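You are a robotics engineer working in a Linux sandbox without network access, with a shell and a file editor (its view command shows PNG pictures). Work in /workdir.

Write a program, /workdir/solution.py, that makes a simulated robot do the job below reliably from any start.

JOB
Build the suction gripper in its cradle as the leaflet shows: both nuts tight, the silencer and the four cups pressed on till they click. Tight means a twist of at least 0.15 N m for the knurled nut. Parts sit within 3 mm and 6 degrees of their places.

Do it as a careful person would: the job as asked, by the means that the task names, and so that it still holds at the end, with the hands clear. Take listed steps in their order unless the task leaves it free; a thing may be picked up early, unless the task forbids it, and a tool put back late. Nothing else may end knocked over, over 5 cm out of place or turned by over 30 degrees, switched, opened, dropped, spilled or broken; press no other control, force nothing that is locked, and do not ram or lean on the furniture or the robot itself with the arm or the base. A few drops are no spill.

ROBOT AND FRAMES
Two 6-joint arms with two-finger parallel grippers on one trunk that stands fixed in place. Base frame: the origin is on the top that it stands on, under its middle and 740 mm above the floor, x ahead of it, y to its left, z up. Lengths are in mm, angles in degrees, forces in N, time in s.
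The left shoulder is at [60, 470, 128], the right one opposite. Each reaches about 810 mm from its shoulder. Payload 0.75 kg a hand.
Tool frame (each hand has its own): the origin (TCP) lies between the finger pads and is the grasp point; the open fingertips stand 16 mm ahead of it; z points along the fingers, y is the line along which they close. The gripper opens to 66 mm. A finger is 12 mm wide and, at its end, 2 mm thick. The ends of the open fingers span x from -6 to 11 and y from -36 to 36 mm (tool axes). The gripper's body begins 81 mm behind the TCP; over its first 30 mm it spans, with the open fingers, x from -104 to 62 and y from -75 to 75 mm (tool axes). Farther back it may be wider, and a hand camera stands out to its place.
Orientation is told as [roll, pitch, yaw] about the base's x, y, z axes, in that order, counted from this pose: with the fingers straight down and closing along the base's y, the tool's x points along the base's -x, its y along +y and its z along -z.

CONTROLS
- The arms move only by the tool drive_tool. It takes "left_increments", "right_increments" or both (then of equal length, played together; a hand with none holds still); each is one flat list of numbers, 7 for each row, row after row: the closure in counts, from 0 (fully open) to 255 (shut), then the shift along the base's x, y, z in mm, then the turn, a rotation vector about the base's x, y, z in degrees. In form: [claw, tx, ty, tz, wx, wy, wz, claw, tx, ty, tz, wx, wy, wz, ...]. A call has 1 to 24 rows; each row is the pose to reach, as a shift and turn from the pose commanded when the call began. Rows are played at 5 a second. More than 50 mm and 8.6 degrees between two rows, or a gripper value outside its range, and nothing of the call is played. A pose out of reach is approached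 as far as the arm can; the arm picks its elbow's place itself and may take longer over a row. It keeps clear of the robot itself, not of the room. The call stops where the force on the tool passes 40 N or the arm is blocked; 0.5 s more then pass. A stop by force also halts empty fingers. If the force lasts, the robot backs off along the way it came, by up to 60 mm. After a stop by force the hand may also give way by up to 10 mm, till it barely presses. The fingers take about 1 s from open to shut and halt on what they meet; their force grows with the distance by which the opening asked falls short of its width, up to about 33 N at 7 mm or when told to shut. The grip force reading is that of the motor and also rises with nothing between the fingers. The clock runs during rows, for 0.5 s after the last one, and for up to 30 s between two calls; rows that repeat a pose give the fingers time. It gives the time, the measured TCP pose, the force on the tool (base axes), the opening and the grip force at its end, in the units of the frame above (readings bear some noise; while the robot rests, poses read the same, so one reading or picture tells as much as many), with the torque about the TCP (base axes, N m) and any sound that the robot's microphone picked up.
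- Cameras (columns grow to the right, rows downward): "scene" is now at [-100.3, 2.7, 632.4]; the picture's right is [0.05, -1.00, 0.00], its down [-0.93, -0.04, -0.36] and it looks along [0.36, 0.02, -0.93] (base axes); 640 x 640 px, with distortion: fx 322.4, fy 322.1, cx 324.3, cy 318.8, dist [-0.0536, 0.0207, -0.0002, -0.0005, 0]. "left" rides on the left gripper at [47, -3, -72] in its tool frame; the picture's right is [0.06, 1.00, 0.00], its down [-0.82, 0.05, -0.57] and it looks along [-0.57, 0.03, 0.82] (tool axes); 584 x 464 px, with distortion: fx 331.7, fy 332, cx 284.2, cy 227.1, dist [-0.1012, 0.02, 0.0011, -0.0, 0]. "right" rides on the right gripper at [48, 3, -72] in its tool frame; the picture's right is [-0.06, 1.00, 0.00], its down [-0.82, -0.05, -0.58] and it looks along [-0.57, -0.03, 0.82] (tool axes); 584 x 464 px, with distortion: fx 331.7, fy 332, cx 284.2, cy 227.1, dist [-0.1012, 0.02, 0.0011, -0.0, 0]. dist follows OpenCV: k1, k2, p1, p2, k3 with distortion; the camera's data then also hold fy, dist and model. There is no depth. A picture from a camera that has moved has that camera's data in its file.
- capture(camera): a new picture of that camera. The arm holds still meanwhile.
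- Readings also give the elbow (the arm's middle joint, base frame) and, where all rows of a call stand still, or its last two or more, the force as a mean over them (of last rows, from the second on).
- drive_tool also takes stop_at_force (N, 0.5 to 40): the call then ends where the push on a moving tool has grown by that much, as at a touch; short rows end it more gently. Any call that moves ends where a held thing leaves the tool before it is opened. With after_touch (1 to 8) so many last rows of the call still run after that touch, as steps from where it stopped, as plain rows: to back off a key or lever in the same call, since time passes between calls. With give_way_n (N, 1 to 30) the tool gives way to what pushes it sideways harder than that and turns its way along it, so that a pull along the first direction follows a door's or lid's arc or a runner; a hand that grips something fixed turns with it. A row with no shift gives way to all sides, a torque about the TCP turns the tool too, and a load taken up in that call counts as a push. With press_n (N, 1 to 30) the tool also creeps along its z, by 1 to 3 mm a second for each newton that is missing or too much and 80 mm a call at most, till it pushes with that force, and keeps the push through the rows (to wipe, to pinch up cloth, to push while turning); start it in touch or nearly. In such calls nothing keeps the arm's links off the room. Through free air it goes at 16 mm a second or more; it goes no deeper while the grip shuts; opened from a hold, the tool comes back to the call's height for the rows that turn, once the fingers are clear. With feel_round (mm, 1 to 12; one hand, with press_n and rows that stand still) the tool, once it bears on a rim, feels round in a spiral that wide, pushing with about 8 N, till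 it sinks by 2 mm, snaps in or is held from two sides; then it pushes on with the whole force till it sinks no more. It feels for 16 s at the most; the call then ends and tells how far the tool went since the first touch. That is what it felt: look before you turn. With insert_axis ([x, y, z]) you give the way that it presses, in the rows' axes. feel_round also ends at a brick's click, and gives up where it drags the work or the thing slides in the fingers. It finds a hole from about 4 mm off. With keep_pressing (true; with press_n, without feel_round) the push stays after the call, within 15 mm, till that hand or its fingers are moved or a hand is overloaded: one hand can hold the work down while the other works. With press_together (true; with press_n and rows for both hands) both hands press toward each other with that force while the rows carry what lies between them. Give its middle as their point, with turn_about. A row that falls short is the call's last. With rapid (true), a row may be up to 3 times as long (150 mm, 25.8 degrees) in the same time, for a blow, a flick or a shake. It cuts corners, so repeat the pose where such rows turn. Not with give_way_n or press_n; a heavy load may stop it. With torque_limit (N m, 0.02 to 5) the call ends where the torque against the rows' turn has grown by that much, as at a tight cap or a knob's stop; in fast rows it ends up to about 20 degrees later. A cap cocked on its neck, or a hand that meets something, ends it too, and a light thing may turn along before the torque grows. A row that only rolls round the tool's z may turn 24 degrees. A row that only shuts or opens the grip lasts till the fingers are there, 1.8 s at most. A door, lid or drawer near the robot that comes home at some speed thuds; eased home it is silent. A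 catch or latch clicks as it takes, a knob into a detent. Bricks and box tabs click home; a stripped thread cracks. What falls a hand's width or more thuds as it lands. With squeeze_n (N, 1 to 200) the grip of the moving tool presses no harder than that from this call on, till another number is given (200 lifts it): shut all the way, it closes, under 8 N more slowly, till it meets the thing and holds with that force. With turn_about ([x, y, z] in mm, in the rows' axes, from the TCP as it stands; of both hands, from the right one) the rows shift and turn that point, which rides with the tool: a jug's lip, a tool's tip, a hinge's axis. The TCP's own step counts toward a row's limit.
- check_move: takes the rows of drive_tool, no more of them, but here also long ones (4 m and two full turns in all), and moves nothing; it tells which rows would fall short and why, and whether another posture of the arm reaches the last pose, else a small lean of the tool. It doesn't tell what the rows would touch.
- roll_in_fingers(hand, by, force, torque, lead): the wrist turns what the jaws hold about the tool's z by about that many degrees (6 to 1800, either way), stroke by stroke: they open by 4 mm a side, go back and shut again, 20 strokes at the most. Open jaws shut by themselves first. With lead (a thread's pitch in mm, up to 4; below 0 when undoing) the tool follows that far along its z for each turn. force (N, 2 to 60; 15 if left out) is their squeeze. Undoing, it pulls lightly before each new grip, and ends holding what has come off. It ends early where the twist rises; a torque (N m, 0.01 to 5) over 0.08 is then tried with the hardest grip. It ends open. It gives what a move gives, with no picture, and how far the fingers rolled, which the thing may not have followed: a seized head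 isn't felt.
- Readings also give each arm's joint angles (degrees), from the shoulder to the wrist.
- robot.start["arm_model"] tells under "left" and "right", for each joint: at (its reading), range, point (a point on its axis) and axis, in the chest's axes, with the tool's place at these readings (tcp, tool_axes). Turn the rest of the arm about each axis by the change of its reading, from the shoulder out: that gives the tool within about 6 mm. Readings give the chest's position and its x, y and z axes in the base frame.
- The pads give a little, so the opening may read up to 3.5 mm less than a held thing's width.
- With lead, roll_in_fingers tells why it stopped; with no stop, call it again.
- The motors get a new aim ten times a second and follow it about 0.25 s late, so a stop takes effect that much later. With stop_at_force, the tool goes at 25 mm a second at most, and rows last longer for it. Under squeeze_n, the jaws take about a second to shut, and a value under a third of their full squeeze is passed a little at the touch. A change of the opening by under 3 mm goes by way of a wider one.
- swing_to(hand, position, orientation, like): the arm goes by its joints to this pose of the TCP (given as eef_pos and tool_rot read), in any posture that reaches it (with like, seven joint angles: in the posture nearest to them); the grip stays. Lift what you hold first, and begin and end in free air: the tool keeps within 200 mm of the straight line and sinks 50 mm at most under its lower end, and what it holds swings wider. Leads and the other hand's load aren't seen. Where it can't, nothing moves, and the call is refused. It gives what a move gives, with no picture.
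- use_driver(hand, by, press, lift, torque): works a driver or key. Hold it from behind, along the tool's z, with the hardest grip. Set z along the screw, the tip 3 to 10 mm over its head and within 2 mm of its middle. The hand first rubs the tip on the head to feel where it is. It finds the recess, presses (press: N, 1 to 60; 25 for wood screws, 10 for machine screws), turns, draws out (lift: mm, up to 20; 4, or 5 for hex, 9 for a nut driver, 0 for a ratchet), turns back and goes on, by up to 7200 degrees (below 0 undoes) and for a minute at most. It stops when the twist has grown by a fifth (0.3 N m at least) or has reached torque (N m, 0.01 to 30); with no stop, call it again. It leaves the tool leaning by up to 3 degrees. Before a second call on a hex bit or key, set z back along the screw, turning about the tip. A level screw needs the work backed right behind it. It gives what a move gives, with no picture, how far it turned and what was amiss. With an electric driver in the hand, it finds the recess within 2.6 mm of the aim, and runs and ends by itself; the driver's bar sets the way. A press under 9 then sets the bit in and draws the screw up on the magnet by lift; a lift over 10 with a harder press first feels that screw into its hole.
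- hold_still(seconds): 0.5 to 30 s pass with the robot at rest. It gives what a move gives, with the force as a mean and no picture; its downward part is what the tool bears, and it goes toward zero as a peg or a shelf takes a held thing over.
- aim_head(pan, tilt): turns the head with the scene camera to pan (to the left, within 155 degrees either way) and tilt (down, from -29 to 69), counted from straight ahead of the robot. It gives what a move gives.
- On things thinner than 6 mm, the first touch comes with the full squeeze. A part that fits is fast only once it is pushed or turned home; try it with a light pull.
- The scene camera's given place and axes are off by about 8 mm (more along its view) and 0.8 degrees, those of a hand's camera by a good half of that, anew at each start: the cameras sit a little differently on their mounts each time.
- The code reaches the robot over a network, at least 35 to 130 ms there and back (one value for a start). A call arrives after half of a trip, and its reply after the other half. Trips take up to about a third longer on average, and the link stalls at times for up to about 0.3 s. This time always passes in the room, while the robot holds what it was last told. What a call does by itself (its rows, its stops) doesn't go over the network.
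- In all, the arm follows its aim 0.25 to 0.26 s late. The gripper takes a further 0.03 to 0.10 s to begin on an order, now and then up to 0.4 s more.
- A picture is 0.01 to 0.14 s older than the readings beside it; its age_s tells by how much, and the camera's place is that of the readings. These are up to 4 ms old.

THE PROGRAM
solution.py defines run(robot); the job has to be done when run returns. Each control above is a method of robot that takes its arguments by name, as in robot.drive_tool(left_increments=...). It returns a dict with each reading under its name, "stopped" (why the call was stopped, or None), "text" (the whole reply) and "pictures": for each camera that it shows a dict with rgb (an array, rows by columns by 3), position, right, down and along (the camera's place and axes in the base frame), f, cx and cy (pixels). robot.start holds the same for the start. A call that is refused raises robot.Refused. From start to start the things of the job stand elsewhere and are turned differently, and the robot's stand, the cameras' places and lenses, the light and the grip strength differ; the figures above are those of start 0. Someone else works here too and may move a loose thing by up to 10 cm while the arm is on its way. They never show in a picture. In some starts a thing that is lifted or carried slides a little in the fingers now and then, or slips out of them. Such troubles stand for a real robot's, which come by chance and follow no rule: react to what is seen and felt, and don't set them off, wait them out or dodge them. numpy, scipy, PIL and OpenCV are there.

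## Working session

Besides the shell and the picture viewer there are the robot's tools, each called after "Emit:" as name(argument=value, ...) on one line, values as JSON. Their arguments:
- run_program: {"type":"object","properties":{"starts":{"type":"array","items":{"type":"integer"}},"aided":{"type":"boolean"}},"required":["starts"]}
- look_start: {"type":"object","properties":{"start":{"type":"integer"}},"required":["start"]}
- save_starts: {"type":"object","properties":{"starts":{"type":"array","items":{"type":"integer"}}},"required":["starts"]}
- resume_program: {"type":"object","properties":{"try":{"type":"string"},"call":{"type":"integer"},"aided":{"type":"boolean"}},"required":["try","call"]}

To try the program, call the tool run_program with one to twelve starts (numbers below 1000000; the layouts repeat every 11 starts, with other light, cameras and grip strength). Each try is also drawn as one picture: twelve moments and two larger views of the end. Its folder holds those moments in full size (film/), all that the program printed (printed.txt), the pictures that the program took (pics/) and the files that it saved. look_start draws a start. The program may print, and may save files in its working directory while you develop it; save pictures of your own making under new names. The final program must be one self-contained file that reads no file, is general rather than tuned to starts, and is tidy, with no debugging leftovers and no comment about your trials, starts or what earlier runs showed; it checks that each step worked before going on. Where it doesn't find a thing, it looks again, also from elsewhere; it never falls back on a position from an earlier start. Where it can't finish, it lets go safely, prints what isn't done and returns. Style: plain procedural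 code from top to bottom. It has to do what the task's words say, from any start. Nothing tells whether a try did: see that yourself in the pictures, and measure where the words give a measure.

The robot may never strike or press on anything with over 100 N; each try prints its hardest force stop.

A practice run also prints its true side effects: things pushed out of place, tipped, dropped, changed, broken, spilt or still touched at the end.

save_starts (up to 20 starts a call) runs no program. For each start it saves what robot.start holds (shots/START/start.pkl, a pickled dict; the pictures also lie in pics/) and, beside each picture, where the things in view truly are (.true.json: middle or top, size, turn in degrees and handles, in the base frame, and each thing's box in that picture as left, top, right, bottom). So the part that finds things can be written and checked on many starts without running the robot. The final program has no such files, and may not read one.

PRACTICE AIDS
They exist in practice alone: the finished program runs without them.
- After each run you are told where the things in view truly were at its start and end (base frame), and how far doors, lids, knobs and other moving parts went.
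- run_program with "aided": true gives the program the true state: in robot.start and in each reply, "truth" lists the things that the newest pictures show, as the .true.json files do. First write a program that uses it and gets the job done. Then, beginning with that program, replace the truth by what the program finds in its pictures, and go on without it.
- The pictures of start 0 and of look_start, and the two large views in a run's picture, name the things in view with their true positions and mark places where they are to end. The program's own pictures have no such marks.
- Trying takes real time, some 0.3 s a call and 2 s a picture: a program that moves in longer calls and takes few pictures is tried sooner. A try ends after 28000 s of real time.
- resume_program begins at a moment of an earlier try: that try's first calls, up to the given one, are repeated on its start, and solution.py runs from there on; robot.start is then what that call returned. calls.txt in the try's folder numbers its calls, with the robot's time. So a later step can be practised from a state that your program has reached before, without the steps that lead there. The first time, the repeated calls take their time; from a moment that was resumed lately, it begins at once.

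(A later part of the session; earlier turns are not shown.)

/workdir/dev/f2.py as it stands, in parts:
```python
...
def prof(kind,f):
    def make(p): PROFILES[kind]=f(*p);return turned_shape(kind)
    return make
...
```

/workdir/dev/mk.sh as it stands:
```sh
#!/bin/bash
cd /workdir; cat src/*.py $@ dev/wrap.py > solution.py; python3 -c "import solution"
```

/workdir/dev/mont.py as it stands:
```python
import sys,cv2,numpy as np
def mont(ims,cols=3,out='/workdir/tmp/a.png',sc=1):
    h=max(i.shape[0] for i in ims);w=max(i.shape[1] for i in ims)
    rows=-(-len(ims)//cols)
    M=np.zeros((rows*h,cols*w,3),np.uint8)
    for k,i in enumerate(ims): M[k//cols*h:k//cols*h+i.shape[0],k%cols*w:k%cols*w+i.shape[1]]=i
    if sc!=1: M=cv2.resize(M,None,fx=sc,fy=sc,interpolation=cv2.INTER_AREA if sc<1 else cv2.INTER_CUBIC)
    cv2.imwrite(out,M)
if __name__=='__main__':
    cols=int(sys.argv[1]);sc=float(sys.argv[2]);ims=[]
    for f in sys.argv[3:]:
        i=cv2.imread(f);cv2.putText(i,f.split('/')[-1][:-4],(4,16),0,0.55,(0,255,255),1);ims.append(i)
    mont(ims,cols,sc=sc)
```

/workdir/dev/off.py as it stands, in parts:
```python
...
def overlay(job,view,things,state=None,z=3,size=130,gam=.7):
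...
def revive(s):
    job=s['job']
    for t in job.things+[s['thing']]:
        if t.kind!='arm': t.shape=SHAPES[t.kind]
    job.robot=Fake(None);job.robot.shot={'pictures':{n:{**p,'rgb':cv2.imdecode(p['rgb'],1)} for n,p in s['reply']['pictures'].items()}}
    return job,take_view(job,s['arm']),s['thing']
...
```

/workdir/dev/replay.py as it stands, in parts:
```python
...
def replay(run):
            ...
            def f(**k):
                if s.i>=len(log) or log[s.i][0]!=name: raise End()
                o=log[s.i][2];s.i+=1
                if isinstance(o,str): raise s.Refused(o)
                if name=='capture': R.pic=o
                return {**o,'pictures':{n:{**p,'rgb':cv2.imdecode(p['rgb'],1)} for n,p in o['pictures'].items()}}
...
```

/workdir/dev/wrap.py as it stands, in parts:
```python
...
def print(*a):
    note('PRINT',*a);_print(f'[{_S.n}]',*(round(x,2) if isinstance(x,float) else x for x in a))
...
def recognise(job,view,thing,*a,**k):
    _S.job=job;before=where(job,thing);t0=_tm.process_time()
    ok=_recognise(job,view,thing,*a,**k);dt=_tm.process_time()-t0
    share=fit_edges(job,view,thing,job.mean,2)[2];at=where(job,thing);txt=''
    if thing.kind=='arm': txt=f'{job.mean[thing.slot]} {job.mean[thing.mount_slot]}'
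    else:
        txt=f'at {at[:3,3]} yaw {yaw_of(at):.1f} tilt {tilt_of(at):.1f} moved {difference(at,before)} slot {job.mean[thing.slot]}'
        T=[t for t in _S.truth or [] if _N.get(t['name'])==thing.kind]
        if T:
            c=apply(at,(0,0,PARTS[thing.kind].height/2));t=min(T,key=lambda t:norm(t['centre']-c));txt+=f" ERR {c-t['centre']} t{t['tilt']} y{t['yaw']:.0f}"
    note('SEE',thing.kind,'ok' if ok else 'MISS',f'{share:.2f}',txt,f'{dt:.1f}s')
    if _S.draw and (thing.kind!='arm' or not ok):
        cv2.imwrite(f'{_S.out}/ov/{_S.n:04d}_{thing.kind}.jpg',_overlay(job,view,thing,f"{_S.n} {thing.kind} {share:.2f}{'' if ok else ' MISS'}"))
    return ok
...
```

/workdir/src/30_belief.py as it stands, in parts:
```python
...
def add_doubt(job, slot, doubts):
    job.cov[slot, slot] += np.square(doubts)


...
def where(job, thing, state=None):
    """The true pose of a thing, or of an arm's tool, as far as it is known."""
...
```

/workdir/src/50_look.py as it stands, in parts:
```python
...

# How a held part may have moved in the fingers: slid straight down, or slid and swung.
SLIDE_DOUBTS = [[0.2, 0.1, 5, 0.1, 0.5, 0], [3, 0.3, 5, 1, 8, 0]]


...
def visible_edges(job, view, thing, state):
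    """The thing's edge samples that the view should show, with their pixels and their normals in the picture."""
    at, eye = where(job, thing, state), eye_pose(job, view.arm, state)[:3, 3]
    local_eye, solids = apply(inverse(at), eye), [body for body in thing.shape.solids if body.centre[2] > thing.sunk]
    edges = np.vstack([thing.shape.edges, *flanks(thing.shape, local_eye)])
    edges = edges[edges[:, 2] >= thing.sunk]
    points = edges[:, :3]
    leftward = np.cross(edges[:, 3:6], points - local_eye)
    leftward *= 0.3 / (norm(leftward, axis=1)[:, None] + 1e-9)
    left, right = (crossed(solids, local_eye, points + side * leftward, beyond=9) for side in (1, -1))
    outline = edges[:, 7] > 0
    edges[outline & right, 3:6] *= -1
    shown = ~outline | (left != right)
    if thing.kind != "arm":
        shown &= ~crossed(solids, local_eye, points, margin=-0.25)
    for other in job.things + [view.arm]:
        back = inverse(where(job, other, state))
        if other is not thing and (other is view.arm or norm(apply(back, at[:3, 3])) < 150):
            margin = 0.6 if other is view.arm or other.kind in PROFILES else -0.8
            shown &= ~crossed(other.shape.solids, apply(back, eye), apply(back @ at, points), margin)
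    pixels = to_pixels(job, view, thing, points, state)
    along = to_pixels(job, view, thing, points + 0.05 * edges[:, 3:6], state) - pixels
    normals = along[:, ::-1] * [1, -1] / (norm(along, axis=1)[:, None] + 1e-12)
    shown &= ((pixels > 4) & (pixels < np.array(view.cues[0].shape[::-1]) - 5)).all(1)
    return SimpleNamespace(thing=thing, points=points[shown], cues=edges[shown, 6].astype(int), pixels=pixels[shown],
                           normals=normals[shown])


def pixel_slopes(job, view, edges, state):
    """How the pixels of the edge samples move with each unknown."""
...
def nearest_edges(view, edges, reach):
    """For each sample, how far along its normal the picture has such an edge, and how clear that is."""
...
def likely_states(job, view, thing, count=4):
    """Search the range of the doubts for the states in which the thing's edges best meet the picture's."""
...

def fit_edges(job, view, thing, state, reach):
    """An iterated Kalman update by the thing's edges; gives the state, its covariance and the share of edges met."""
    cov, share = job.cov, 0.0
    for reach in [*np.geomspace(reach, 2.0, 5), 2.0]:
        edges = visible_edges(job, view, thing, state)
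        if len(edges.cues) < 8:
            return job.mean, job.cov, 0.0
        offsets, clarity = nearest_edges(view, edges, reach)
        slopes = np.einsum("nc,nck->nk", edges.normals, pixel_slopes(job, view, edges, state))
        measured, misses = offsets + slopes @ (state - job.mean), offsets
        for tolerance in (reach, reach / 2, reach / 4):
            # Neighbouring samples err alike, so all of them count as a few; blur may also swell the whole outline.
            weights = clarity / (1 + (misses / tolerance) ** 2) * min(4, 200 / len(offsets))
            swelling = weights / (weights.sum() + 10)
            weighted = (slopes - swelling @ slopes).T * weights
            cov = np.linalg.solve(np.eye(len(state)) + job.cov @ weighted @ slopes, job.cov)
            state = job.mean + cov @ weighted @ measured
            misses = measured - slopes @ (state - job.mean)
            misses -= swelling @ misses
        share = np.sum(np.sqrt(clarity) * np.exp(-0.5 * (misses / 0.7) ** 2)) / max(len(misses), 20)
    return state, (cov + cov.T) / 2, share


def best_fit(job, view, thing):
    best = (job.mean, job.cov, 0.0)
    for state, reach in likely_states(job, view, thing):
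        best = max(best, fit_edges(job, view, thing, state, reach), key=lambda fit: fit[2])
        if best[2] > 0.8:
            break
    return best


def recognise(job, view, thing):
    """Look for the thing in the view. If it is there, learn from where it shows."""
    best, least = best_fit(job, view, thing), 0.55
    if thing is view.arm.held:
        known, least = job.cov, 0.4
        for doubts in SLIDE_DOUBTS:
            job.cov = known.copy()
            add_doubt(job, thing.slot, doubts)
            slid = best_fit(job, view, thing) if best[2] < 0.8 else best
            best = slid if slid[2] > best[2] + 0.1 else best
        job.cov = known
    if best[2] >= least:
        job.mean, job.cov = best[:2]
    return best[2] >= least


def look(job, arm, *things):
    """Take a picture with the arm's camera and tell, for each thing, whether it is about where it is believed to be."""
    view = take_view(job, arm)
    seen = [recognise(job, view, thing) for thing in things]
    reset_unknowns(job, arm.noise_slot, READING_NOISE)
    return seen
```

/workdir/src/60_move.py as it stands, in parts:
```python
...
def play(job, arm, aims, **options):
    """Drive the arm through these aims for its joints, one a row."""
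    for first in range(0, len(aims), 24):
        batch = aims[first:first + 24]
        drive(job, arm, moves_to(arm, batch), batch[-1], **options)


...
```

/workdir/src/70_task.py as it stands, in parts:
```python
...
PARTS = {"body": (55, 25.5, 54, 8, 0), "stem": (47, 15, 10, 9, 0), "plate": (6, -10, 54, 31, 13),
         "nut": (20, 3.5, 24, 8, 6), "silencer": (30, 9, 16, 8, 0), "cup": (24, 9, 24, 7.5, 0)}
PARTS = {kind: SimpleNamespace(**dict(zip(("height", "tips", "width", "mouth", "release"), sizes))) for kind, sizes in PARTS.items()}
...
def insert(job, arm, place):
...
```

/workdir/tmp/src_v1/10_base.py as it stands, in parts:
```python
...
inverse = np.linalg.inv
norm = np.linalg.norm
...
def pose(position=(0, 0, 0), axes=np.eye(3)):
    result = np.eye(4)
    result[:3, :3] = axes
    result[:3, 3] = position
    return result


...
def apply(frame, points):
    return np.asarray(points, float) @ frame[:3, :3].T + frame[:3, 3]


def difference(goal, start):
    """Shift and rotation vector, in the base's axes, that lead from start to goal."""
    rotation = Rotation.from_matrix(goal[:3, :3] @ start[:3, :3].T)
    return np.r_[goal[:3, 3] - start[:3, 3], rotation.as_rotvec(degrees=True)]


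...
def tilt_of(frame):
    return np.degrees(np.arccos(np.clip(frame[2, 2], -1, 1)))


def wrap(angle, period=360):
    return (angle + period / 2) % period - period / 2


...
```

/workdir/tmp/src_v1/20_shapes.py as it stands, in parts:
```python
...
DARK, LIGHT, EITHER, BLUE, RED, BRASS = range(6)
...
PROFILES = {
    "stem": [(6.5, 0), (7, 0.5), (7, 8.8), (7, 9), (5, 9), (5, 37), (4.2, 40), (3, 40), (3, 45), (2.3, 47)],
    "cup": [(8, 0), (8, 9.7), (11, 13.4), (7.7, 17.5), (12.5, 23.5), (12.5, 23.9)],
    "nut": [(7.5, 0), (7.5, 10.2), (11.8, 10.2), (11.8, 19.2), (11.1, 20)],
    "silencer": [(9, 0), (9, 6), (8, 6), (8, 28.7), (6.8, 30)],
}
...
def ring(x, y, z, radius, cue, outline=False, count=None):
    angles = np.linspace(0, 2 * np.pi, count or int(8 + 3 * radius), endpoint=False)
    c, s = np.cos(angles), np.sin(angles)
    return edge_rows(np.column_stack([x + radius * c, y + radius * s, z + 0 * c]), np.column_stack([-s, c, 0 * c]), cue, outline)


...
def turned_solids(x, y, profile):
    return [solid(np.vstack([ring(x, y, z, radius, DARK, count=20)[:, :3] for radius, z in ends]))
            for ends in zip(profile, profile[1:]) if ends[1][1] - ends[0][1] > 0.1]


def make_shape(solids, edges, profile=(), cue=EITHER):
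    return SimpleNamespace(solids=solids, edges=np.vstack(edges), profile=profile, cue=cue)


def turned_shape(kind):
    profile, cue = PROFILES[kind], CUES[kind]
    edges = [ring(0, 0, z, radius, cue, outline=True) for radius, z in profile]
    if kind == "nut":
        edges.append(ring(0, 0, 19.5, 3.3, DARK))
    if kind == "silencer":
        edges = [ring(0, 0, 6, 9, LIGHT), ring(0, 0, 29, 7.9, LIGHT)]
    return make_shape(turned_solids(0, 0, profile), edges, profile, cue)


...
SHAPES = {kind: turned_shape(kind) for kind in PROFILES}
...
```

```bash
cd /workdir && ls tmp/snap_* | wc -l; cat > dev/rp.py <<'P'
import sys;sys.path.insert(0,'/workdir/dev')
from replay import replay
for r in sys.argv[1:]: print(r,len(replay(r)),flush=True)
P
(OMP_NUM_THREADS=1 python3 dev/rp.py $(ls runs | grep ^018) > tmp/rp18.txt 2>&1 &) ; time OMP_NUM_THREADS=1 timeout 560 python3 dev/rp.py $(ls runs | grep ^017) ; cat tmp/rp18.txt
```

```text
1
017_start11 76
replay ended 449 of 449 Refused('row 1 steps farther than a row can; nothing moved')
017_start12 109
replay ended 475 of 475 Refused('row 1 steps farther than a row can; nothing moved')
017_start13 110
017_start14 39
017_start15 169
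replay ended 421 of 421 IndexError('list index out of range')
017_start16 110
017_start17 76
017_start18 102
replay ended 346 of 346 Refused('row 1 steps farther than a row can; nothing moved')
017_start19 93
017_start20 80
017_start21 169
018_start22 166
018_start23 161
018_start24 161
018_start25 121
real	4m5.541s
user	3m59.966s
sys	0m1.754s
```

```bash
cd /workdir && sleep 280; cat tmp/rp18.txt; cat > dev/h0.py <<'P'
exec(open('/workdir/dev/off.py').read())
_N={'gripper body':'body','retaining plate':'plate','cup stem':'stem','suction cup':'cup','knurled nut':'nut','exhaust silencer':'silencer'}
def true_of(s,job,thing,state=None):
    c=apply(where(job,thing,state),(0,0,PARTS[thing.kind].height/2))
    T=[t for t in s['reply'].get('truth',[]) if _N.get(t['name'])==thing.kind]
    return min(T,key=lambda t:norm(t['centre']-c)) if T else None
def runs(pat): return sorted(f[18:-4] for f in glob.glob(f'/workdir/tmp/snap_{pat}*.pkl'))
P
cat > dev/h1.py <<'P'
exec(open('/workdir/dev/h0.py').read())
np.set_printoptions(precision=0)
for run in runs('01[78]'):
    cur=None;out=[];seq=[]
    def flush():
        if len(seq):
            A=np.array([q[1] for q in seq]);d=A-A[0]
            if abs(d[:,2]).max()>2.2 or abs(A[:,3]).max()>3: out.append(f'\n    {seq[0][2]} '+' '.join(f'{q[0]}:{e[0]:.0f},{e[2]:.0f},t{q[1][3]:.0f}/{q[3]:.0f}' for q,e in zip(seq,d)))
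        seq.clear()
    last=None
    for s in replay(run):
        job,arm,th=s['job'],s['arm'],s['thing']
        if th.kind not in PARTS: continue
        t=true_of(s,job,th)
        if t is None: continue
        rec=(s['n'],np.r_[apply(inverse(where(job,arm)),t['centre']),t['tilt']],th.kind,180-tilt_of(where(job,arm)))
        if arm.held is th:
            if not seq and last: seq.append(last)
            seq.append(rec)
        elif arm.held is None: flush();last=rec
    flush();print(run,*out)
P
python3 dev/h1.py | cut -c1-200
```

```text
018_start22 166
018_start23 161
018_start24 161
018_start25 121
018_start26 228
018_start27 162
018_start28 166
018_start29 163
018_start30 160
018_start31 160
017_start11
017_start12 
    nut 256:0,0,t0/0 260:1,1,t0/0 265:1,3,t0/0 268:0,2,t3/3 272:1,2,t1/1
017_start13 
    stem 107:0,0,t0/22 111:1,7,t2/22 112:1,7,t2/22 117:-4,6,t3/22 134:-4,6,t1/19 
    stem 188:0,0,t0/0 192:-0,1,t0/0 197:-7,-1,t1/0 206:-7,-2,t1/1
017_start14
017_start15 
    body 31:0,0,t0/0 35:-0,-1,t0/0 41:5,8,t1/0 42:5,8,t1/1 58:5,7,t1/1
017_start16 
    stem 113:0,0,t0/22 117:0,1,t0/22 118:0,1,t0/22 123:2,-0,t0/22 133:1,-0,t5/27 148:1,-1,t3/25 
    stem 166:0,0,t0/0 170:-0,0,t0/0 175:1,0,t0/0 192:2,0,t1/1 193:2,0,t1/1 202:2,0,t5/5 203:2,0,t5/5 211:2,-0,t1/1
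017_start17 
    stem 100:0,0,t0/22 104:1,3,t1/22 109:0,3,t0/22 113:0,3,t1/22
017_start18 
    nut 265:0,0,t0/0 269:-1,-0,t0/0 274:1,-0,t0/0 277:4,1,t4/4 294:3,-1,t2/2
017_start19 
    stem 81:0,0,t0/22 85:2,0,t0/23 91:4,3,t1/22 108:3,1,t0/23 
    stem 128:0,0,t0/22 132:0,1,t0/22 138:1,2,t0/22 142:1,2,t0/22
017_start20 
    plate 211:0,0,t0/0 215:-0,1,t0/0 219:-2,3,t1/1 220:-2,3,t1/1 226:-2,3,t1/1
017_start21 
    cup 679:0,0,t0/0 683:-0,-0,t2/0 688:2,-2,t0/1 689:2,-2,t0/1 695:2,-2,t1/1
018_start22 
    stem 68:0,0,t0/23 72:1,1,t0/22 77:-3,0,t0/23 93:-3,1,t5/28 
    stem 111:0,0,t0/22 115:0,1,t0/22 120:-2,-0,t0/23 124:-2,-0,t1/23 133:-3,-0,t5/27 
    stem 150:0,0,t0/1 154:-1,1,t0/1 159:-2,0,t0/1 163:-2,-0,t1/2 169:-2,-0,t3/3 174:-3,-1,t13/2 179:-3,-1,t12/3 182:-2,-1,t3/17
018_start23 
    silencer 444:0,0,t0/22 448:-0,1,t0/22 455:-0,7,t2/23 459:-1,7,t3/26 463:-0,8,t1/22
018_start24 
    stem 112:0,0,t0/22 116:-0,1,t0/22 121:-8,1,t1/24 126:-9,1,t2/25 131:-9,2,t7/29
018_start25 
    stem 76:0,0,t0/23 80:0,2,t0/23 86:2,-1,t1/23 103:2,-1,t4/26 
    stem 123:0,0,t0/23 127:0,2,t0/22 133:2,-1,t1/24 150:2,-2,t4/27
018_start26 
    stem 120:0,0,t0/1 124:-0,-1,t0/1 130:0,0,t1/1 137:1,-0,t19/18 
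    plate 235:0,0,t0/22 239:1,-1,t0/21 244:-0,-2,t0/22 251:-0,-2,t1/23
018_start27
018_start28 
    stem 86:0,0,t0/23 90:-0,1,t0/23 95:0,0,t0/23 101:0,1,t1/24 113:-1,1,t4/27 
    stem 135:0,0,t0/22 139:-1,1,t0/22 144:-1,1,t1/23 151:0,1,t1/24 166:-0,0,t6/28
018_start29 
    stem 72:0,0,t0/23 76:2,1,t1/23 82:4,-1,t0/24 99:3,-1,t1/24 110:4,-1,t5/28 
    stem 129:0,0,t0/23 133:1,0,t0/23 139:3,-1,t0/23 144:3,-1,t1/24 159:3,-1,t7/29
018_start30 
    stem 74:0,0,t0/23 78:0,0,t0/23 84:0,3,t0/23 89:1,2,t2/25 
    stem 107:0,0,t0/23 111:0,0,t0/23 117:-0,3,t0/23 134:-0,2,t1/24 
    stem 153:0,0,t0/1 157:0,0,t1/1 163:3,2,t0/1 172:3,2,t1/2 
    stem 189:0,0,t0/1 193:-0,0,t0/1 199:2,2,t1/0 209:2,2,t1/1 
    silencer 466:0,0,t0/22 470:-1,-0,t0/22 475:-2,2,t4/18 479:-3,3,t3/19
018_start31 
    nut 371:0,0,t0/0 375:0,0,t0/0 381:3,-0,t2/2 389:3,-1,t4/4
```

```bash
cd /workdir && cat > dev/h2.py <<'P'
exec(open('/workdir/dev/h0.py').read())
kind=sys.argv[1];ims=[]
for run in runs(sys.argv[2]):
    S=[s for s in replay(run) if s['thing'].kind==kind and s['arm'].held is s['thing']]
    for s in [S[i] for i in eval(sys.argv[3]) if i<len(S)]:
        job,view,th=revive(s);im=overlay(job,view,[th],s['after'],size=80,gam=.6);cv2.putText(im,f"{run[-2:]}:{s['n']}",(3,14),0,.5,(0,255,255),1);ims.append(im)
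mont(ims[:24],6)
P
python3 dev/h2.py silencer 018 "[0,1,2]"
```

```text
(no output)
```

View /workdir/tmp/a.png

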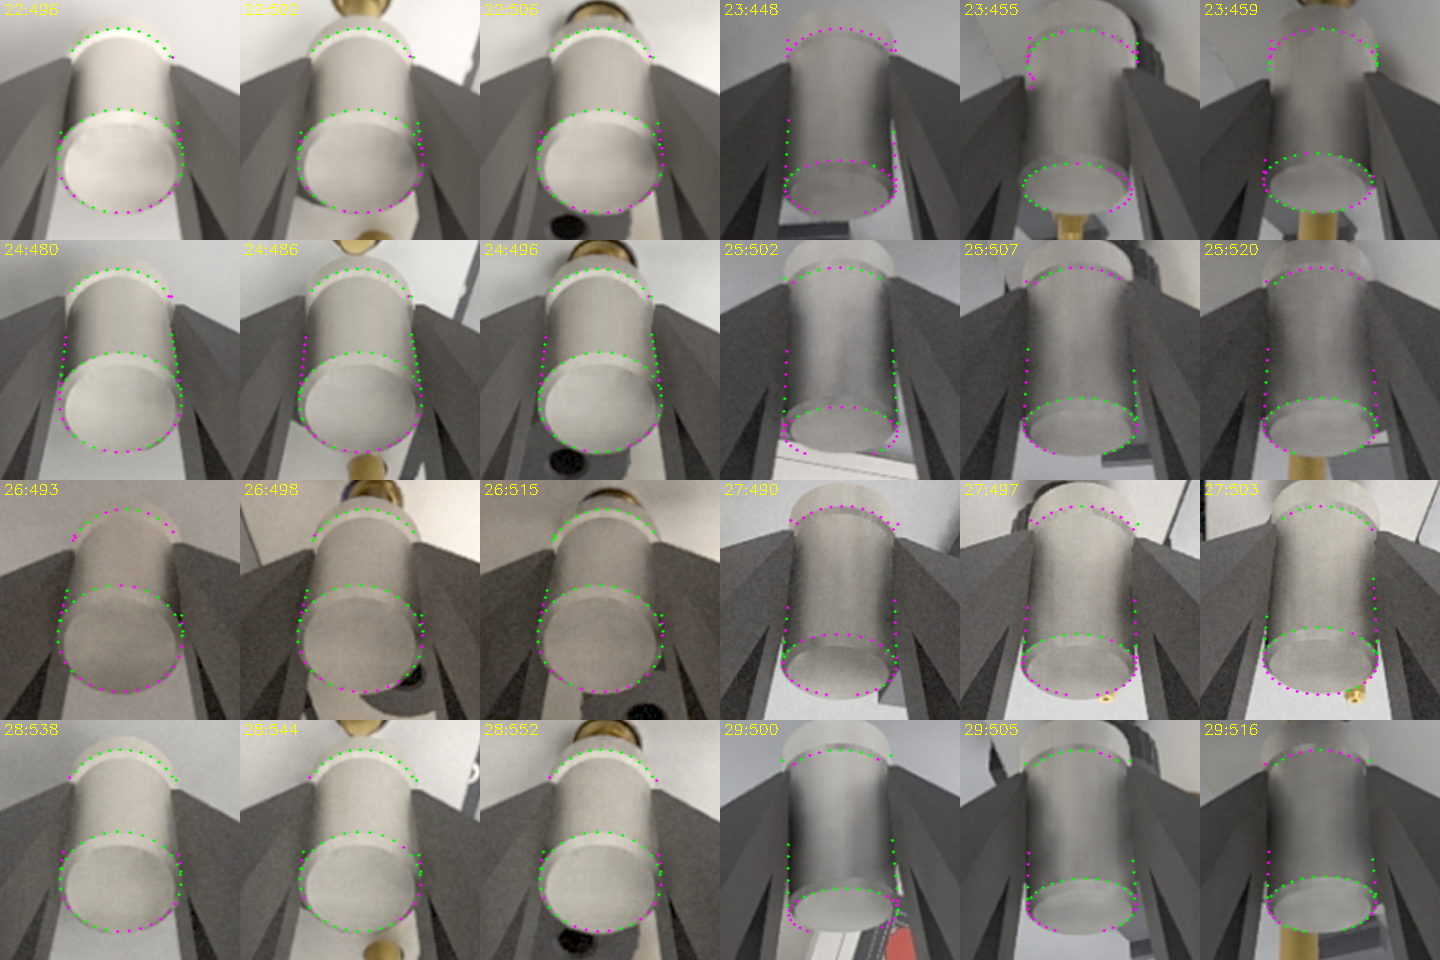

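```bash
cd /workdir && cat >> dev/h0.py <<'P'
_cache={}
def views(kind,pat='01[78]'):
    out=[]
    for run in runs(pat):
        for s in replay(run):
            th=s['thing']
            if th.kind==kind:
                s['group']='held' if s['arm'].held is th else 'seated' if th.fitted else 'loose'
                if s['group']=='held' and abs(180-tilt_of(where(s['job'],s['arm'])))>12: s['group']='lean'
                out.append(s)
    return out
def shares(V,full=False):
    R={}
    for s in V:
        job,view,th=revive(s)
        r=best_fit(job,view,th) if full else fit_edges(job,view,th,s['after'],2.5)
        s['new']=r;R.setdefault(s['group'],[]).append(r[2])
    print('  '.join(f'{g}({len(v)}) '+' '.join(f'{x:.2f}' for x in np.percentile(v,[0,10,50])) for g,v in sorted(R.items())))
def show(V,cols=6,size=80):
    ims=[]
    for s in V:
        job,view,th=revive(s);im=overlay(job,view,[th],s['new'][0],size=size,gam=.6);cv2.putText(im,f"{s['run'][-2:]}:{s['n']} {s['new'][2]:.2f}",(3,14),0,.5,(0,255,255),1);ims.append(im)
    mont(ims,cols)
P
cat > dev/h3.py <<'P'
exec(open('/workdir/dev/h0.py').read())
V=views('silencer');prof=PROFILES['silencer']
def mk(e): SHAPES['silencer']=make_shape(turned_solids(0,0,prof),e,prof,EITHER)
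shares(V)
O=lambda i,c=EITHER:ring(0,0,prof[i][1],prof[i][0],c,True)
I=lambda i,c=EITHER:ring(0,0,prof[i][1],prof[i][0],c)
mk([O(i) for i in range(5)]);shares(V)
mk([O(0),I(1),I(3),I(4)]);shares(V)
mk([O(0),I(1),ring(0,0,29,7.9,EITHER)]);shares(V)
mk([O(0),I(1),I(3),O(4)]);shares(V)
show(sorted(V,key=lambda s:s['new'][2])[:24])
P
python3 dev/h3.py
```

```text
held(23) 0.47 0.52 0.66  lean(22) 0.25 0.32 0.42  loose(36) 0.63 0.71 0.85  seated(11) 0.58 0.63 0.72
held(23) 0.31 0.49 0.62  lean(22) 0.33 0.40 0.48  loose(36) 0.58 0.65 0.73  seated(11) 0.59 0.61 0.74
held(23) 0.39 0.53 0.62  lean(22) 0.23 0.35 0.45  loose(36) 0.57 0.63 0.67  seated(11) 0.57 0.63 0.69
held(23) 0.43 0.58 0.68  lean(22) 0.31 0.37 0.51  loose(36) 0.61 0.69 0.77  seated(11) 0.68 0.70 0.80
held(23) 0.40 0.55 0.63  lean(22) 0.29 0.36 0.45  loose(36) 0.65 0.70 0.78  seated(11) 0.66 0.70 0.81
```

View /workdir/tmp/a.png

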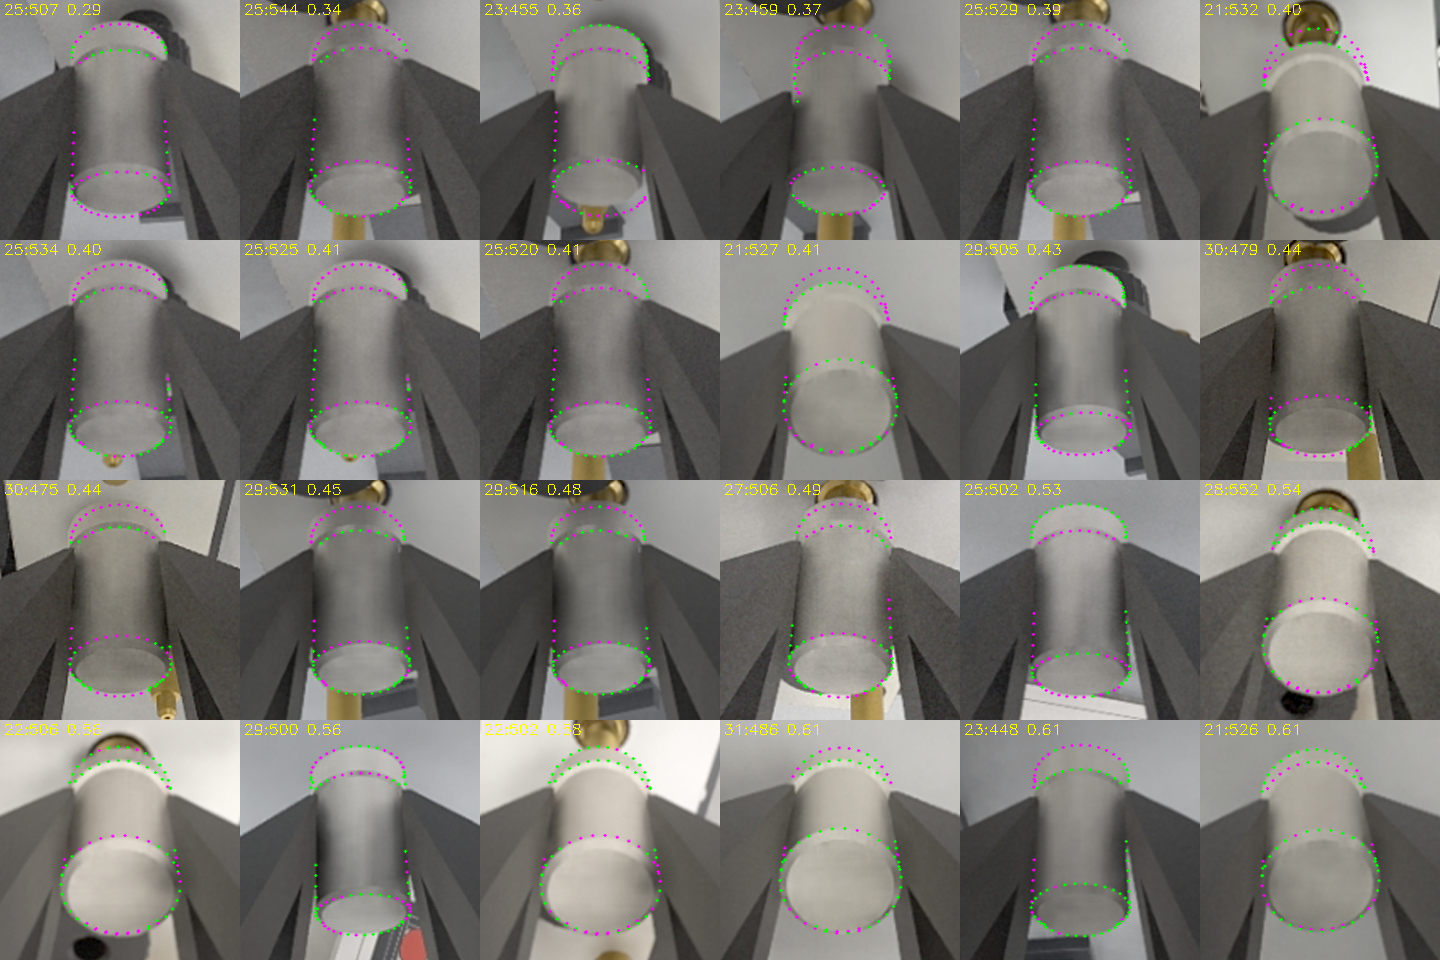

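```bash
cd /workdir && cp -r src tmp/src_v2 && python3 - <<'P'
import re
f='src/50_look.py';s=open(f).read()
s=s.replace('''    return SimpleNamespace(thing=thing, points=points[shown], cues=edges[shown, 6].astype(int), pixels=pixels[shown],
                           normals=normals[shown])''','''    play = np.hypot(0.6, MODEL_ERROR * view.picture["f"] / norm(points - local_eye, axis=1))
    return SimpleNamespace(thing=thing, points=points[shown], cues=edges[shown, 6].astype(int), pixels=pixels[shown],
                           normals=normals[shown], play=play[shown])''')
s=s.replace('''SLIDE_DOUBTS = [[0.2, 0.1, 5, 0.1, 0.5, 0], [3, 0.3, 5, 1, 8, 0]]''','''SLIDE_DOUBTS = [([0.2, 0.1, 5, 0.1, 0.5, 0], 0.1), ([3, 0.3, 5, 1, 8, 0], 0.25)]
MODEL_ERROR = 0.15''')
s=s.replace('''    cov, share = job.cov, 0.0
''','''    cov, share = job.cov, 0.0
    expected = max(len(visible_edges(job, view, thing, job.mean).cues), 20)
''')
s=s.replace("(misses / 0.7) ** 2)) / max(len(misses), 20)","(misses / edges.play) ** 2)) / max(len(misses), expected)")
s=s.replace("for doubts in SLIDE_DOUBTS","for doubts, gain in SLIDE_DOUBTS").replace("if best[2] < 0.8 else best","if best[2] + gain < 0.9 else best").replace("best[2] + 0.1 else","best[2] + gain else")
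open(f,'w').write(s)
P
cat > dev/h3.py <<'P'
exec(open('/workdir/dev/h0.py').read())
V=views('silencer');prof=PROFILES['silencer']
def mk(e): SHAPES['silencer']=make_shape(turned_solids(0,0,prof),e,prof,EITHER)
shares(V)
O=lambda i,c=EITHER:ring(0,0,prof[i][1],prof[i][0],c,True)
I=lambda i,c=EITHER:ring(0,0,prof[i][1],prof[i][0],c)
mk([O(i) for i in range(5)]);shares(V)
mk([O(0),I(1),ring(0,0,29,7.9,EITHER)]);shares(V)
mk([O(0),I(1),I(3),O(4)]);shares(V)
mk([I(1),I(3),O(4)]);shares(V)
for k in 'stem nut cup plate body'.split():
    print(k);V=views(k);V=[s for s in V if s['group'] not in('held','lean') or abs(s['after'][s['thing'].slot[4]])<3];shares(V)
    if k=='stem': show(sorted(V,key=lambda s:s['new'][2])[:24])
P
time python3 dev/h3.py
```

```text
held(23) 0.51 0.54 0.70  lean(22) 0.27 0.34 0.44  loose(36) 0.64 0.72 0.85  seated(11) 0.58 0.63 0.72
held(23) 0.34 0.52 0.64  lean(22) 0.38 0.44 0.53  loose(36) 0.59 0.66 0.74  seated(11) 0.60 0.61 0.74
held(23) 0.46 0.61 0.71  lean(22) 0.32 0.41 0.54  loose(36) 0.62 0.72 0.78  seated(11) 0.68 0.70 0.80
held(23) 0.43 0.59 0.66  lean(22) 0.35 0.39 0.48  loose(36) 0.63 0.73 0.78  seated(11) 0.66 0.70 0.81
held(23) 0.48 0.56 0.69  lean(22) 0.28 0.45 0.59  loose(36) 0.71 0.75 0.86  seated(11) 0.63 0.67 0.81
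stem
held(141) 0.23 0.63 0.72  lean(100) 0.16 0.61 0.69  loose(255) 0.64 0.72 0.81  seated(143) 0.00 0.00 0.82
nut
held(93) 0.54 0.61 0.71  lean(18) 0.41 0.64 0.73  loose(105) 0.61 0.76 0.83  seated(83) 0.00 0.75 0.82
cup
held(90) 0.26 0.71 0.87  lean(81) 0.67 0.72 0.82  loose(133) 0.80 0.85 0.93  seated(43) 0.88 0.90 0.93
plate
held(57) 0.16 0.68 0.73  lean(3) 0.76 0.76 0.76  loose(63) 0.71 0.76 0.85  seated(171) 0.35 0.75 0.89
body
held(64) 0.04 0.91 0.96  lean(4) 0.25 0.44 0.90  loose(132) 0.80 0.92 0.96  seated(194) 0.00 0.81 0.93
real	3m19.539s
user	6m25.974s
sys	0m2.806s
```

View /workdir/tmp/a.png

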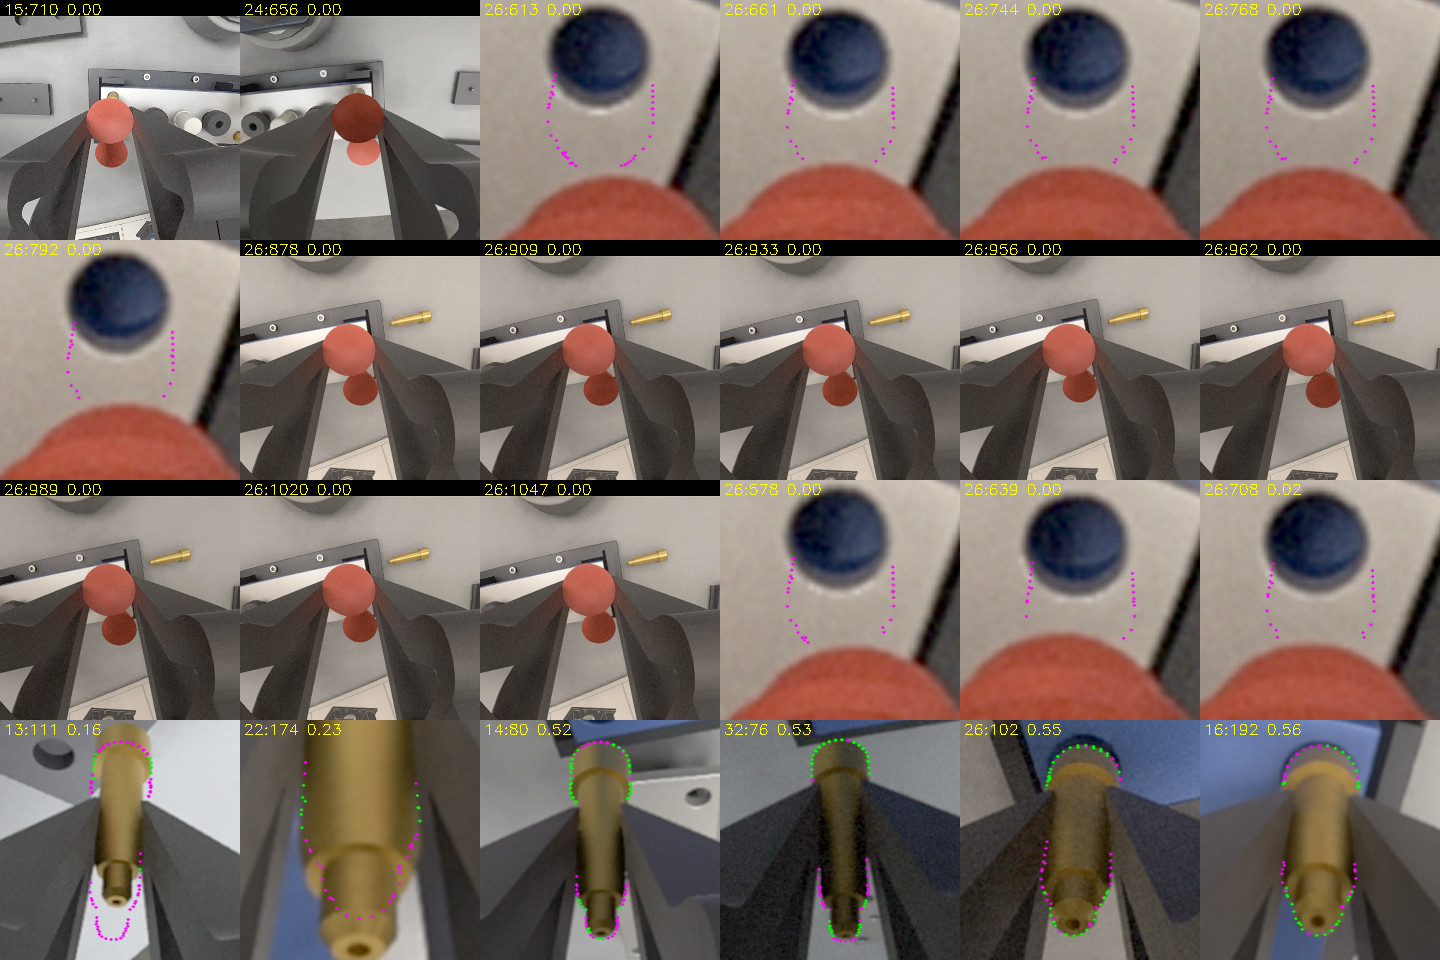

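```bash
cd /workdir && python3 - <<'P'
f='src/20_shapes.py';s=open(f).read()
s=s.replace("edges = [ring(0, 0, 6, 9, LIGHT), ring(0, 0, 29, 7.9, LIGHT)]","edges = [ring(0, 0, 6, 9, EITHER), ring(0, 0, 28.7, 8, EITHER), edges[-1]]")
open(f,'w').write(s)
f='src/50_look.py';s=open(f).read()
s=s.replace("known, least = job.cov, 0.4","known, least = job.cov, 0.3")
open(f,'w').write(s)
P
cat > dev/h4.py <<'P'
exec(open('/workdir/dev/h0.py').read())
cv2.setNumThreads(1)
if len(sys.argv)>3: exec(sys.argv[3])
for kind in sys.argv[1].split(','):
    V=[s for s in views(kind) if s['group'] in('held','lean') and abs(s['job'].mean[s['thing'].slot[4]])<3 and (kind!='cup' or s['n']<720)][::int(sys.argv[2])]
    bad=[];E=[]
    for s in V:
        job,view,th=revive(s);m,c,fp=job.mean.copy(),job.cov.copy(),th.from_pivot;prior=where(job,th);R=[]
        for d in (0,3.5,8):
            job.mean,job.cov=m.copy(),c.copy();th.from_pivot=fp@pose((0,0,d));ok=recognise(job,view,th)
            at=where(job,view.arm,m)@inverse(where(job,view.arm))@where(job,th)
            if d==0: ref=at;e=difference(at,prior)
            else: e=difference(at,ref)
            e=np.array([norm(e[:2]),e[2],norm(e[3:5])]);E.append(abs(e))
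            if not ok or e[0]>.7 or abs(e[1])>1.2 or e[2]>2.5: bad.append(f"{s['run'][-2:]}:{s['n']}/{d}{'' if ok else 'X'}={e[0]:.1f},{e[1]:.1f},{e[2]:.0f}")
    print(kind,len(V),'p90',np.percentile(E,90,axis=0),*bad,flush=True)
P
export OMP_NUM_THREADS=1; (timeout 570 python3 dev/h4.py stem 3 > tmp/o1 2>&1 &) ; timeout 570 python3 dev/h4.py silencer 1;timeout 300 python3 dev/h4.py nut,cup 4; cat tmp/o1
```

```text
silencer 39 p90 [1.28 1.02 1.98] 15:518/3.5=1.0,2.2,1 21:526/0=1.7,0.5,3 21:526/3.5=1.0,2.2,0 21:526/8=2.2,1.1,3 21:527/0=1.8,0.6,3 21:527/3.5=5.5,1.3,12 21:527/8=5.7,1.7,12 22:496/3.5=0.9,1.8,1 23:448/3.5=0.8,0.9,1 23:455/0=1.1,-4.2,2 23:455/3.5=1.2,-0.0,5 23:455/8=1.1,-0.3,6 23:459/0=0.8,-0.1,1 24:480/3.5=0.9,2.0,1 25:507/0=0.4,-1.3,0 25:520/3.5=1.3,0.2,2 25:520/8=1.3,0.2,2 25:525/3.5=1.3,0.2,2 25:525/8=1.4,0.2,2 25:529/3.5=1.3,0.2,2 25:529/8=1.3,0.2,2 25:534/3.5=1.3,0.2,2 25:534/8=1.3,0.3,2 25:544/3.5=0.9,0.1,2 25:544/8=0.9,0.2,2 26:493/3.5=0.9,1.9,1 28:538/3.5=0.9,2.0,1 31:486/3.5=0.8,2.1,1
nut 29 p90 [1.02 1.65 1.37] 12:260/3.5=1.0,1.7,0 12:374/3.5=1.0,1.7,0 13:271/3.5=1.0,1.8,0 13:402/3.5=1.1,1.8,0 15:272/3.5=1.1,1.8,1 15:402/3.5=1.1,1.8,0 16:323/3.5=0.4,1.5,2 16:382/0=0.6,-0.2,3 16:382/3.5=0.1,1.5,3 18:395/0=3.0,-5.3,9 18:395/3.5=2.9,5.5,11 18:395/8=4.1,6.0,7 22:398/3.5=0.9,1.5,0 24:379/3.5=0.9,1.6,0 25:302/3.5=1.0,0.8,0 26:384/3.5=0.9,1.6,0 28:443/3.5=1.0,1.6,0 30:366/3.5=0.9,1.5,0 32:261/3.5=1.0,0.9,0
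cup 35 p90 [0.74 0.61 0.31] 15:547/3.5=1.0,1.7,0 21:558/3.5=1.1,1.0,0 22:576/3.5=1.0,0.8,0 23:522/3.5=1.0,0.8,0 24:550/3.5=1.0,0.8,0 26:573/3.5=0.9,1.6,0 27:636/3.5=0.8,1.5,0 28:701/3.5=1.0,1.6,0 29:676/3.5=1.1,1.7,0 30:597/3.5=0.9,1.5,0 31:628/3.5=0.9,1.7,0
stem 85 p90 [0.3  0.42 0.65] 11:74/3.5=1.0,1.3,2 11:106/3.5=0.9,2.6,1 11:139/3.5=0.9,2.6,1 11:174/3.5=0.9,2.6,1 12:80/3.5=1.0,1.2,1 12:114/3.5=1.0,1.3,2 12:148/3.5=0.9,2.5,1 12:188/3.5=0.9,2.5,1 13:79/3.5=1.0,1.3,2 13:111/0=0.8,-6.2,2 14:81/8=0.7,0.9,1 16:170/3.5=0.8,2.6,1 16:193/8=0.5,1.7,1 25:176/3.5=0.9,2.2,1 25:221/3.5=0.9,2.2,1 26:92/3.5=0.9,2.5,1 26:124/3.5=0.9,2.4,1 32:191/3.5=0.8,2.5,2
```

```bash
cd /workdir && python3 - <<'P'
f='src/50_look.py';s=open(f).read()
a=s.index('def fit_edges');b=s.index('def look(')
s=s[:a]+'''def fit_edges(job, view, thing, state, reach):
    """An iterated Kalman update by the thing's edges. Its merit is the share of edges met, less its surprise."""
    expected = max(len(visible_edges(job, view, thing, job.mean).cues), 20)
    for reach in [*np.geomspace(reach, 2.0, 5), 2.0]:
        edges = visible_edges(job, view, thing, state)
        if len(edges.cues) < 8:
            return NO_FIT
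        offsets, clarity = nearest_edges(view, edges, reach)
        slopes = np.einsum("nc,nck->nk", edges.normals, pixel_slopes(job, view, edges, state))
        measured, misses = offsets + slopes @ (state - job.mean), offsets
        for tolerance in (reach, reach / 2, reach / 4):
            # Neighbouring samples err alike, so all of them count as a few; blur may also swell the whole outline.
            weights = clarity / (1 + (misses / tolerance) ** 2) * min(4, 200 / len(offsets))
            swelling = weights / (weights.sum() + 10)
            weighted = (slopes - swelling @ slopes).T * weights
            cov = np.linalg.solve(np.eye(len(state)) + job.cov @ weighted @ slopes, job.cov)
            state = job.mean + cov @ weighted @ measured
            misses = measured - slopes @ (state - job.mean)
            surprise = (state - job.mean) @ weighted @ misses
            misses -= swelling @ misses
    share = np.sum(np.sqrt(clarity) * np.exp(-0.5 * (misses / edges.play) ** 2)) / max(len(misses), expected)
    return SimpleNamespace(mean=state, cov=(cov + cov.T) / 2, share=share, merit=share - 0.008 * min(surprise, 30))


def best_fit(job, view, thing):
    best = NO_FIT
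    for state, reach in likely_states(job, view, thing):
        best = max(best, fit_edges(job, view, thing, state, reach), key=lambda fit: fit.merit)
        if best.share > 0.8:
            break
    return best


def recognise(job, view, thing):
    """Look for the thing in the view. If it is there, learn from where it shows."""
    best, least = best_fit(job, view, thing), 0.55
    if thing is view.arm.held:
        known, least = job.cov, 0.3
        for doubts, gain in SLIDES:
            job.cov = known.copy()
            add_doubt(job, thing.slot, doubts)
            slid = best_fit(job, view, thing) if best.merit + gain < 0.9 else best
            best = slid if slid.merit > best.merit + gain else best
        job.cov = known
    if best.share >= least:
        job.mean, job.cov = best.mean, best.cov
    return best.share >= least


'''+s[b:]
s=s.replace('''# How a held part may have moved in the fingers: slid straight down, or slid and swung.
SLIDE_DOUBTS = [([0.2, 0.1, 5, 0.1, 0.5, 0], 0.1), ([3, 0.3, 5, 1, 8, 0], 0.25)]
MODEL_ERROR = 0.15''','''# How a held part may have moved in the fingers (slid straight down, or slid and swung), and the merit it must gain by that.
SLIDES = [([0.1, 0.1, 5, 0.1, 0.3, 0], 0.07), ([3, 0.3, 5, 1, 8, 0], 0.3)]
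MODEL_ERROR = 0.15
NO_FIT = SimpleNamespace(share=0.0, merit=0.0)''')
open(f,'w').write(s)
f='dev/wrap.py';s=open(f).read()
s=s.replace("fit_edges(job,view,thing,job.mean,2)[2]","fit_edges(job,view,thing,job.mean,2).share");open(f,'w').write(s)
f='dev/h0.py';s=open(f).read()
s=s.replace("s['new']=r;R","r=(getattr(r,'mean',job.mean),0,r.share);s['new']=r;R");open(f,'w').write(s)
P
export OMP_NUM_THREADS=1; (timeout 570 python3 dev/h4.py stem 3 > tmp/o1 2>&1 &) ; timeout 570 python3 dev/h4.py silencer 1;timeout 300 python3 dev/h4.py nut,cup 4; cat tmp/o1
```

```text
silencer 39 p90 [0.83 0.85 0.8 ] 15:518/3.5=1.0,2.2,1 21:526/0=1.7,0.5,3 21:526/3.5=1.0,2.2,0 21:526/8=2.0,1.0,3 21:527/0=1.8,0.6,3 21:527/3.5=5.5,1.3,12 21:527/8=5.7,1.7,12 22:496/3.5=0.9,1.8,1 23:455/0=1.1,-4.2,2 23:455/3.5=1.1,0.1,5 23:455/8=1.0,-0.3,6 23:459/0=0.8,-0.2,1 25:507/0=0.3,-1.3,0 26:493/3.5=0.9,1.9,1 31:486/3.5=0.8,2.1,1
nut 29 p90 [0.21 0.18 0.94] 16:382/3.5=0.5,-0.2,3 18:395/8=2.0,2.1,1
cup 35 p90 [0.14 0.13 0.26] 15:547/3.5=1.0,1.7,0
stem 85 p90 [0.18 0.27 0.41] 13:111/0=0.8,-6.2,2 14:81/8=0.7,0.9,1 16:193/8=0.5,1.7,1
```

```bash
cd /workdir && export OMP_NUM_THREADS=1; D="prof=PROFILES['silencer'];O=lambda i:ring(0,0,prof[i][1],prof[i][0],EITHER,True);L=[ring(0, 0, 6, 9, LIGHT), ring(0, 0, 28.8, 8, LIGHT)]"; 
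(timeout 570 python3 dev/h4.py silencer 1 "$D;SHAPES['silencer']=make_shape(turned_solids(0,0,prof),L+[O(0),O(3),O(4)],prof,EITHER);shares(views('silencer'),True)" > tmp/o1 2>&1 &) ; timeout 570 python3 dev/h4.py silencer 1 "$D;SHAPES['silencer']=make_shape(turned_solids(0,0,prof),L+[O(3),O(4)],prof,EITHER);shares(views('silencer'),True)"; sleep 20; cat tmp/o1
```

```text
held(23) 0.48 0.52 0.66  lean(22) 0.25 0.42 0.51  loose(36) 0.65 0.69 0.87  seated(11) 0.56 0.60 0.77
silencer 39 p90 [1.15 1.13 2.27] 21:526/3.5=0.6,2.9,1 21:526/8=0.0,1.4,1 21:527/0=0.6,-1.4,0 21:527/3.5=1.5,3.4,1 21:527/8=3.9,4.9,3 23:448/0=2.0,0.5,3 23:448/8=1.1,0.3,1 23:455/0=1.6,-3.9,6 23:455/8=0.8,-0.3,1 23:459/3.5=1.3,0.5,2 23:459/8=1.2,0.4,2 24:480/3.5=0.9,2.3,1 25:502/0=1.9,0.4,3 25:502/3.5=2.7,2.8,2 25:507/0=0.1,-1.3,0 27:490/0=1.8,0.3,3 27:497/3.5=1.4,0.2,3 27:503/0=1.7,0.3,3 27:503/3.5=1.8,0.1,3 28:538/3.5=1.0,2.1,1 29:500/3.5=0.7,2.3,1 29:500/8=0.3,-0.3,4 30:470/3.5=1.1,0.2,2 31:486/3.5=0.8,2.3,1
held(23) 0.44 0.55 0.64  lean(22) 0.28 0.37 0.45  loose(36) 0.65 0.68 0.79  seated(11) 0.59 0.62 0.78
silencer 39 p90 [0.64 0.86 0.73] 21:526/3.5=0.9,2.9,1 21:526/8=0.4,1.6,0 21:527/0=0.7,-1.4,0 21:527/3.5=1.0,3.2,1 21:527/8=1.8,6.2,5 22:496/3.5=0.8,2.0,1 23:455/0=0.9,-3.5,1 23:455/3.5=0.6,-0.5,3 24:480/3.5=0.9,2.2,1 25:507/0=0.1,-1.3,1 25:520/8=0.8,0.2,1 31:486/3.5=0.8,2.3,1
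```

```bash
cd /workdir && sed -i 's/edges = \[ring(0, 0, 6, 9, EITHER), ring(0, 0, 28.7, 8, EITHER), edges\[-1\]\]/edges[1:3] = ring(0, 0, 6, 9, LIGHT), ring(0, 0, 28.8, 8, LIGHT)/' src/20_shapes.py && grep -h -o "'stopped': '[^']*'" runs/01[78]*/notes.txt | sed 's/[0-9.]\+/N/g' | sort | uniq -c | cut -c1-260; python3 - <<'P'
import pickle,glob,numpy as np
s=pickle.load(open('/workdir/shots/0/start.pkl','rb'));print(s['arm_model']['left']['range'],s['arm_model']['right']['range'])
for f in sorted(glob.glob('/workdir/runs/01[78]*/log.pkl')):
    s,l=pickle.load(open(f,'rb'));T0=s['truth'];seen=set()
    for i,(n,k,o) in enumerate(l):
        if n=='capture':
            for t in o.get('truth',[]):
                d=[np.linalg.norm(np.subtract(t['centre'],u['centre'])) for u in T0 if u['name']==t['name']]
                if d and min(d)>12 and t['foot_top_z'][0]<10 and t['name'] not in seen: seen.add(t['name']);print(f[14:25],i,t['name'],t['centre'],t['tilt'],round(min(d)))
P
python3 dev/mont.py 3 0.75 $(for i in 1 2 3 4 5 8; do ls shots/$i/pics/*scene*.png | head -1; done)
```

```text
     18 'stopped': 'stopped in row N (left hand): the torque grew by the amount asked; the commanded pose is now the measured one'
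      1 'stopped': 'stopped in row N (right hand): the force on the tool passed its limit at N N (the readings are from after the stop); the commanded pose is now the measured one'
      3 'stopped': 'stopped in row N (right hand): the held thing left the tool; the commanded pose is now the measured one'
     12 'stopped': 'stopped in row N (right hand): the torque grew by the amount asked; the commanded pose is now the measured one'
[[-175.0, 175.0], [-104.0, 70.0], [0.0, 0.0], [2.0, 178.0], [-175.0, 175.0], [-105.0, 126.0], [-175.0, 175.0]] [[-175.0, 175.0], [-104.0, 70.0], [0.0, 0.0], [2.0, 178.0], [-175.0, 175.0], [-105.0, 126.0], [-175.0, 175.0]]
017_start12 5 black antistatic tote [500.0, -740.0, 28.0] 0 1220
017_start16 358 knurled nut [252.0, -1164.0, -728.0] 90 1518
017_start17 224 retaining plate [117.0, -127.0, 47.0] 34 104
017_start19 3 black antistatic tote [500.0, -740.0, 28.0] 0 1220
018_start23 5 black antistatic tote [500.0, -740.0, 28.0] 0 1220
018_start26 250 cup stem [118.0, 82.0, 6.0] 94 275
018_start29 6 black antistatic tote [500.0, -740.0, 28.0] 0 1220
018_start30 5 black antistatic tote [500.0, -740.0, 28.0] 0 1220
```

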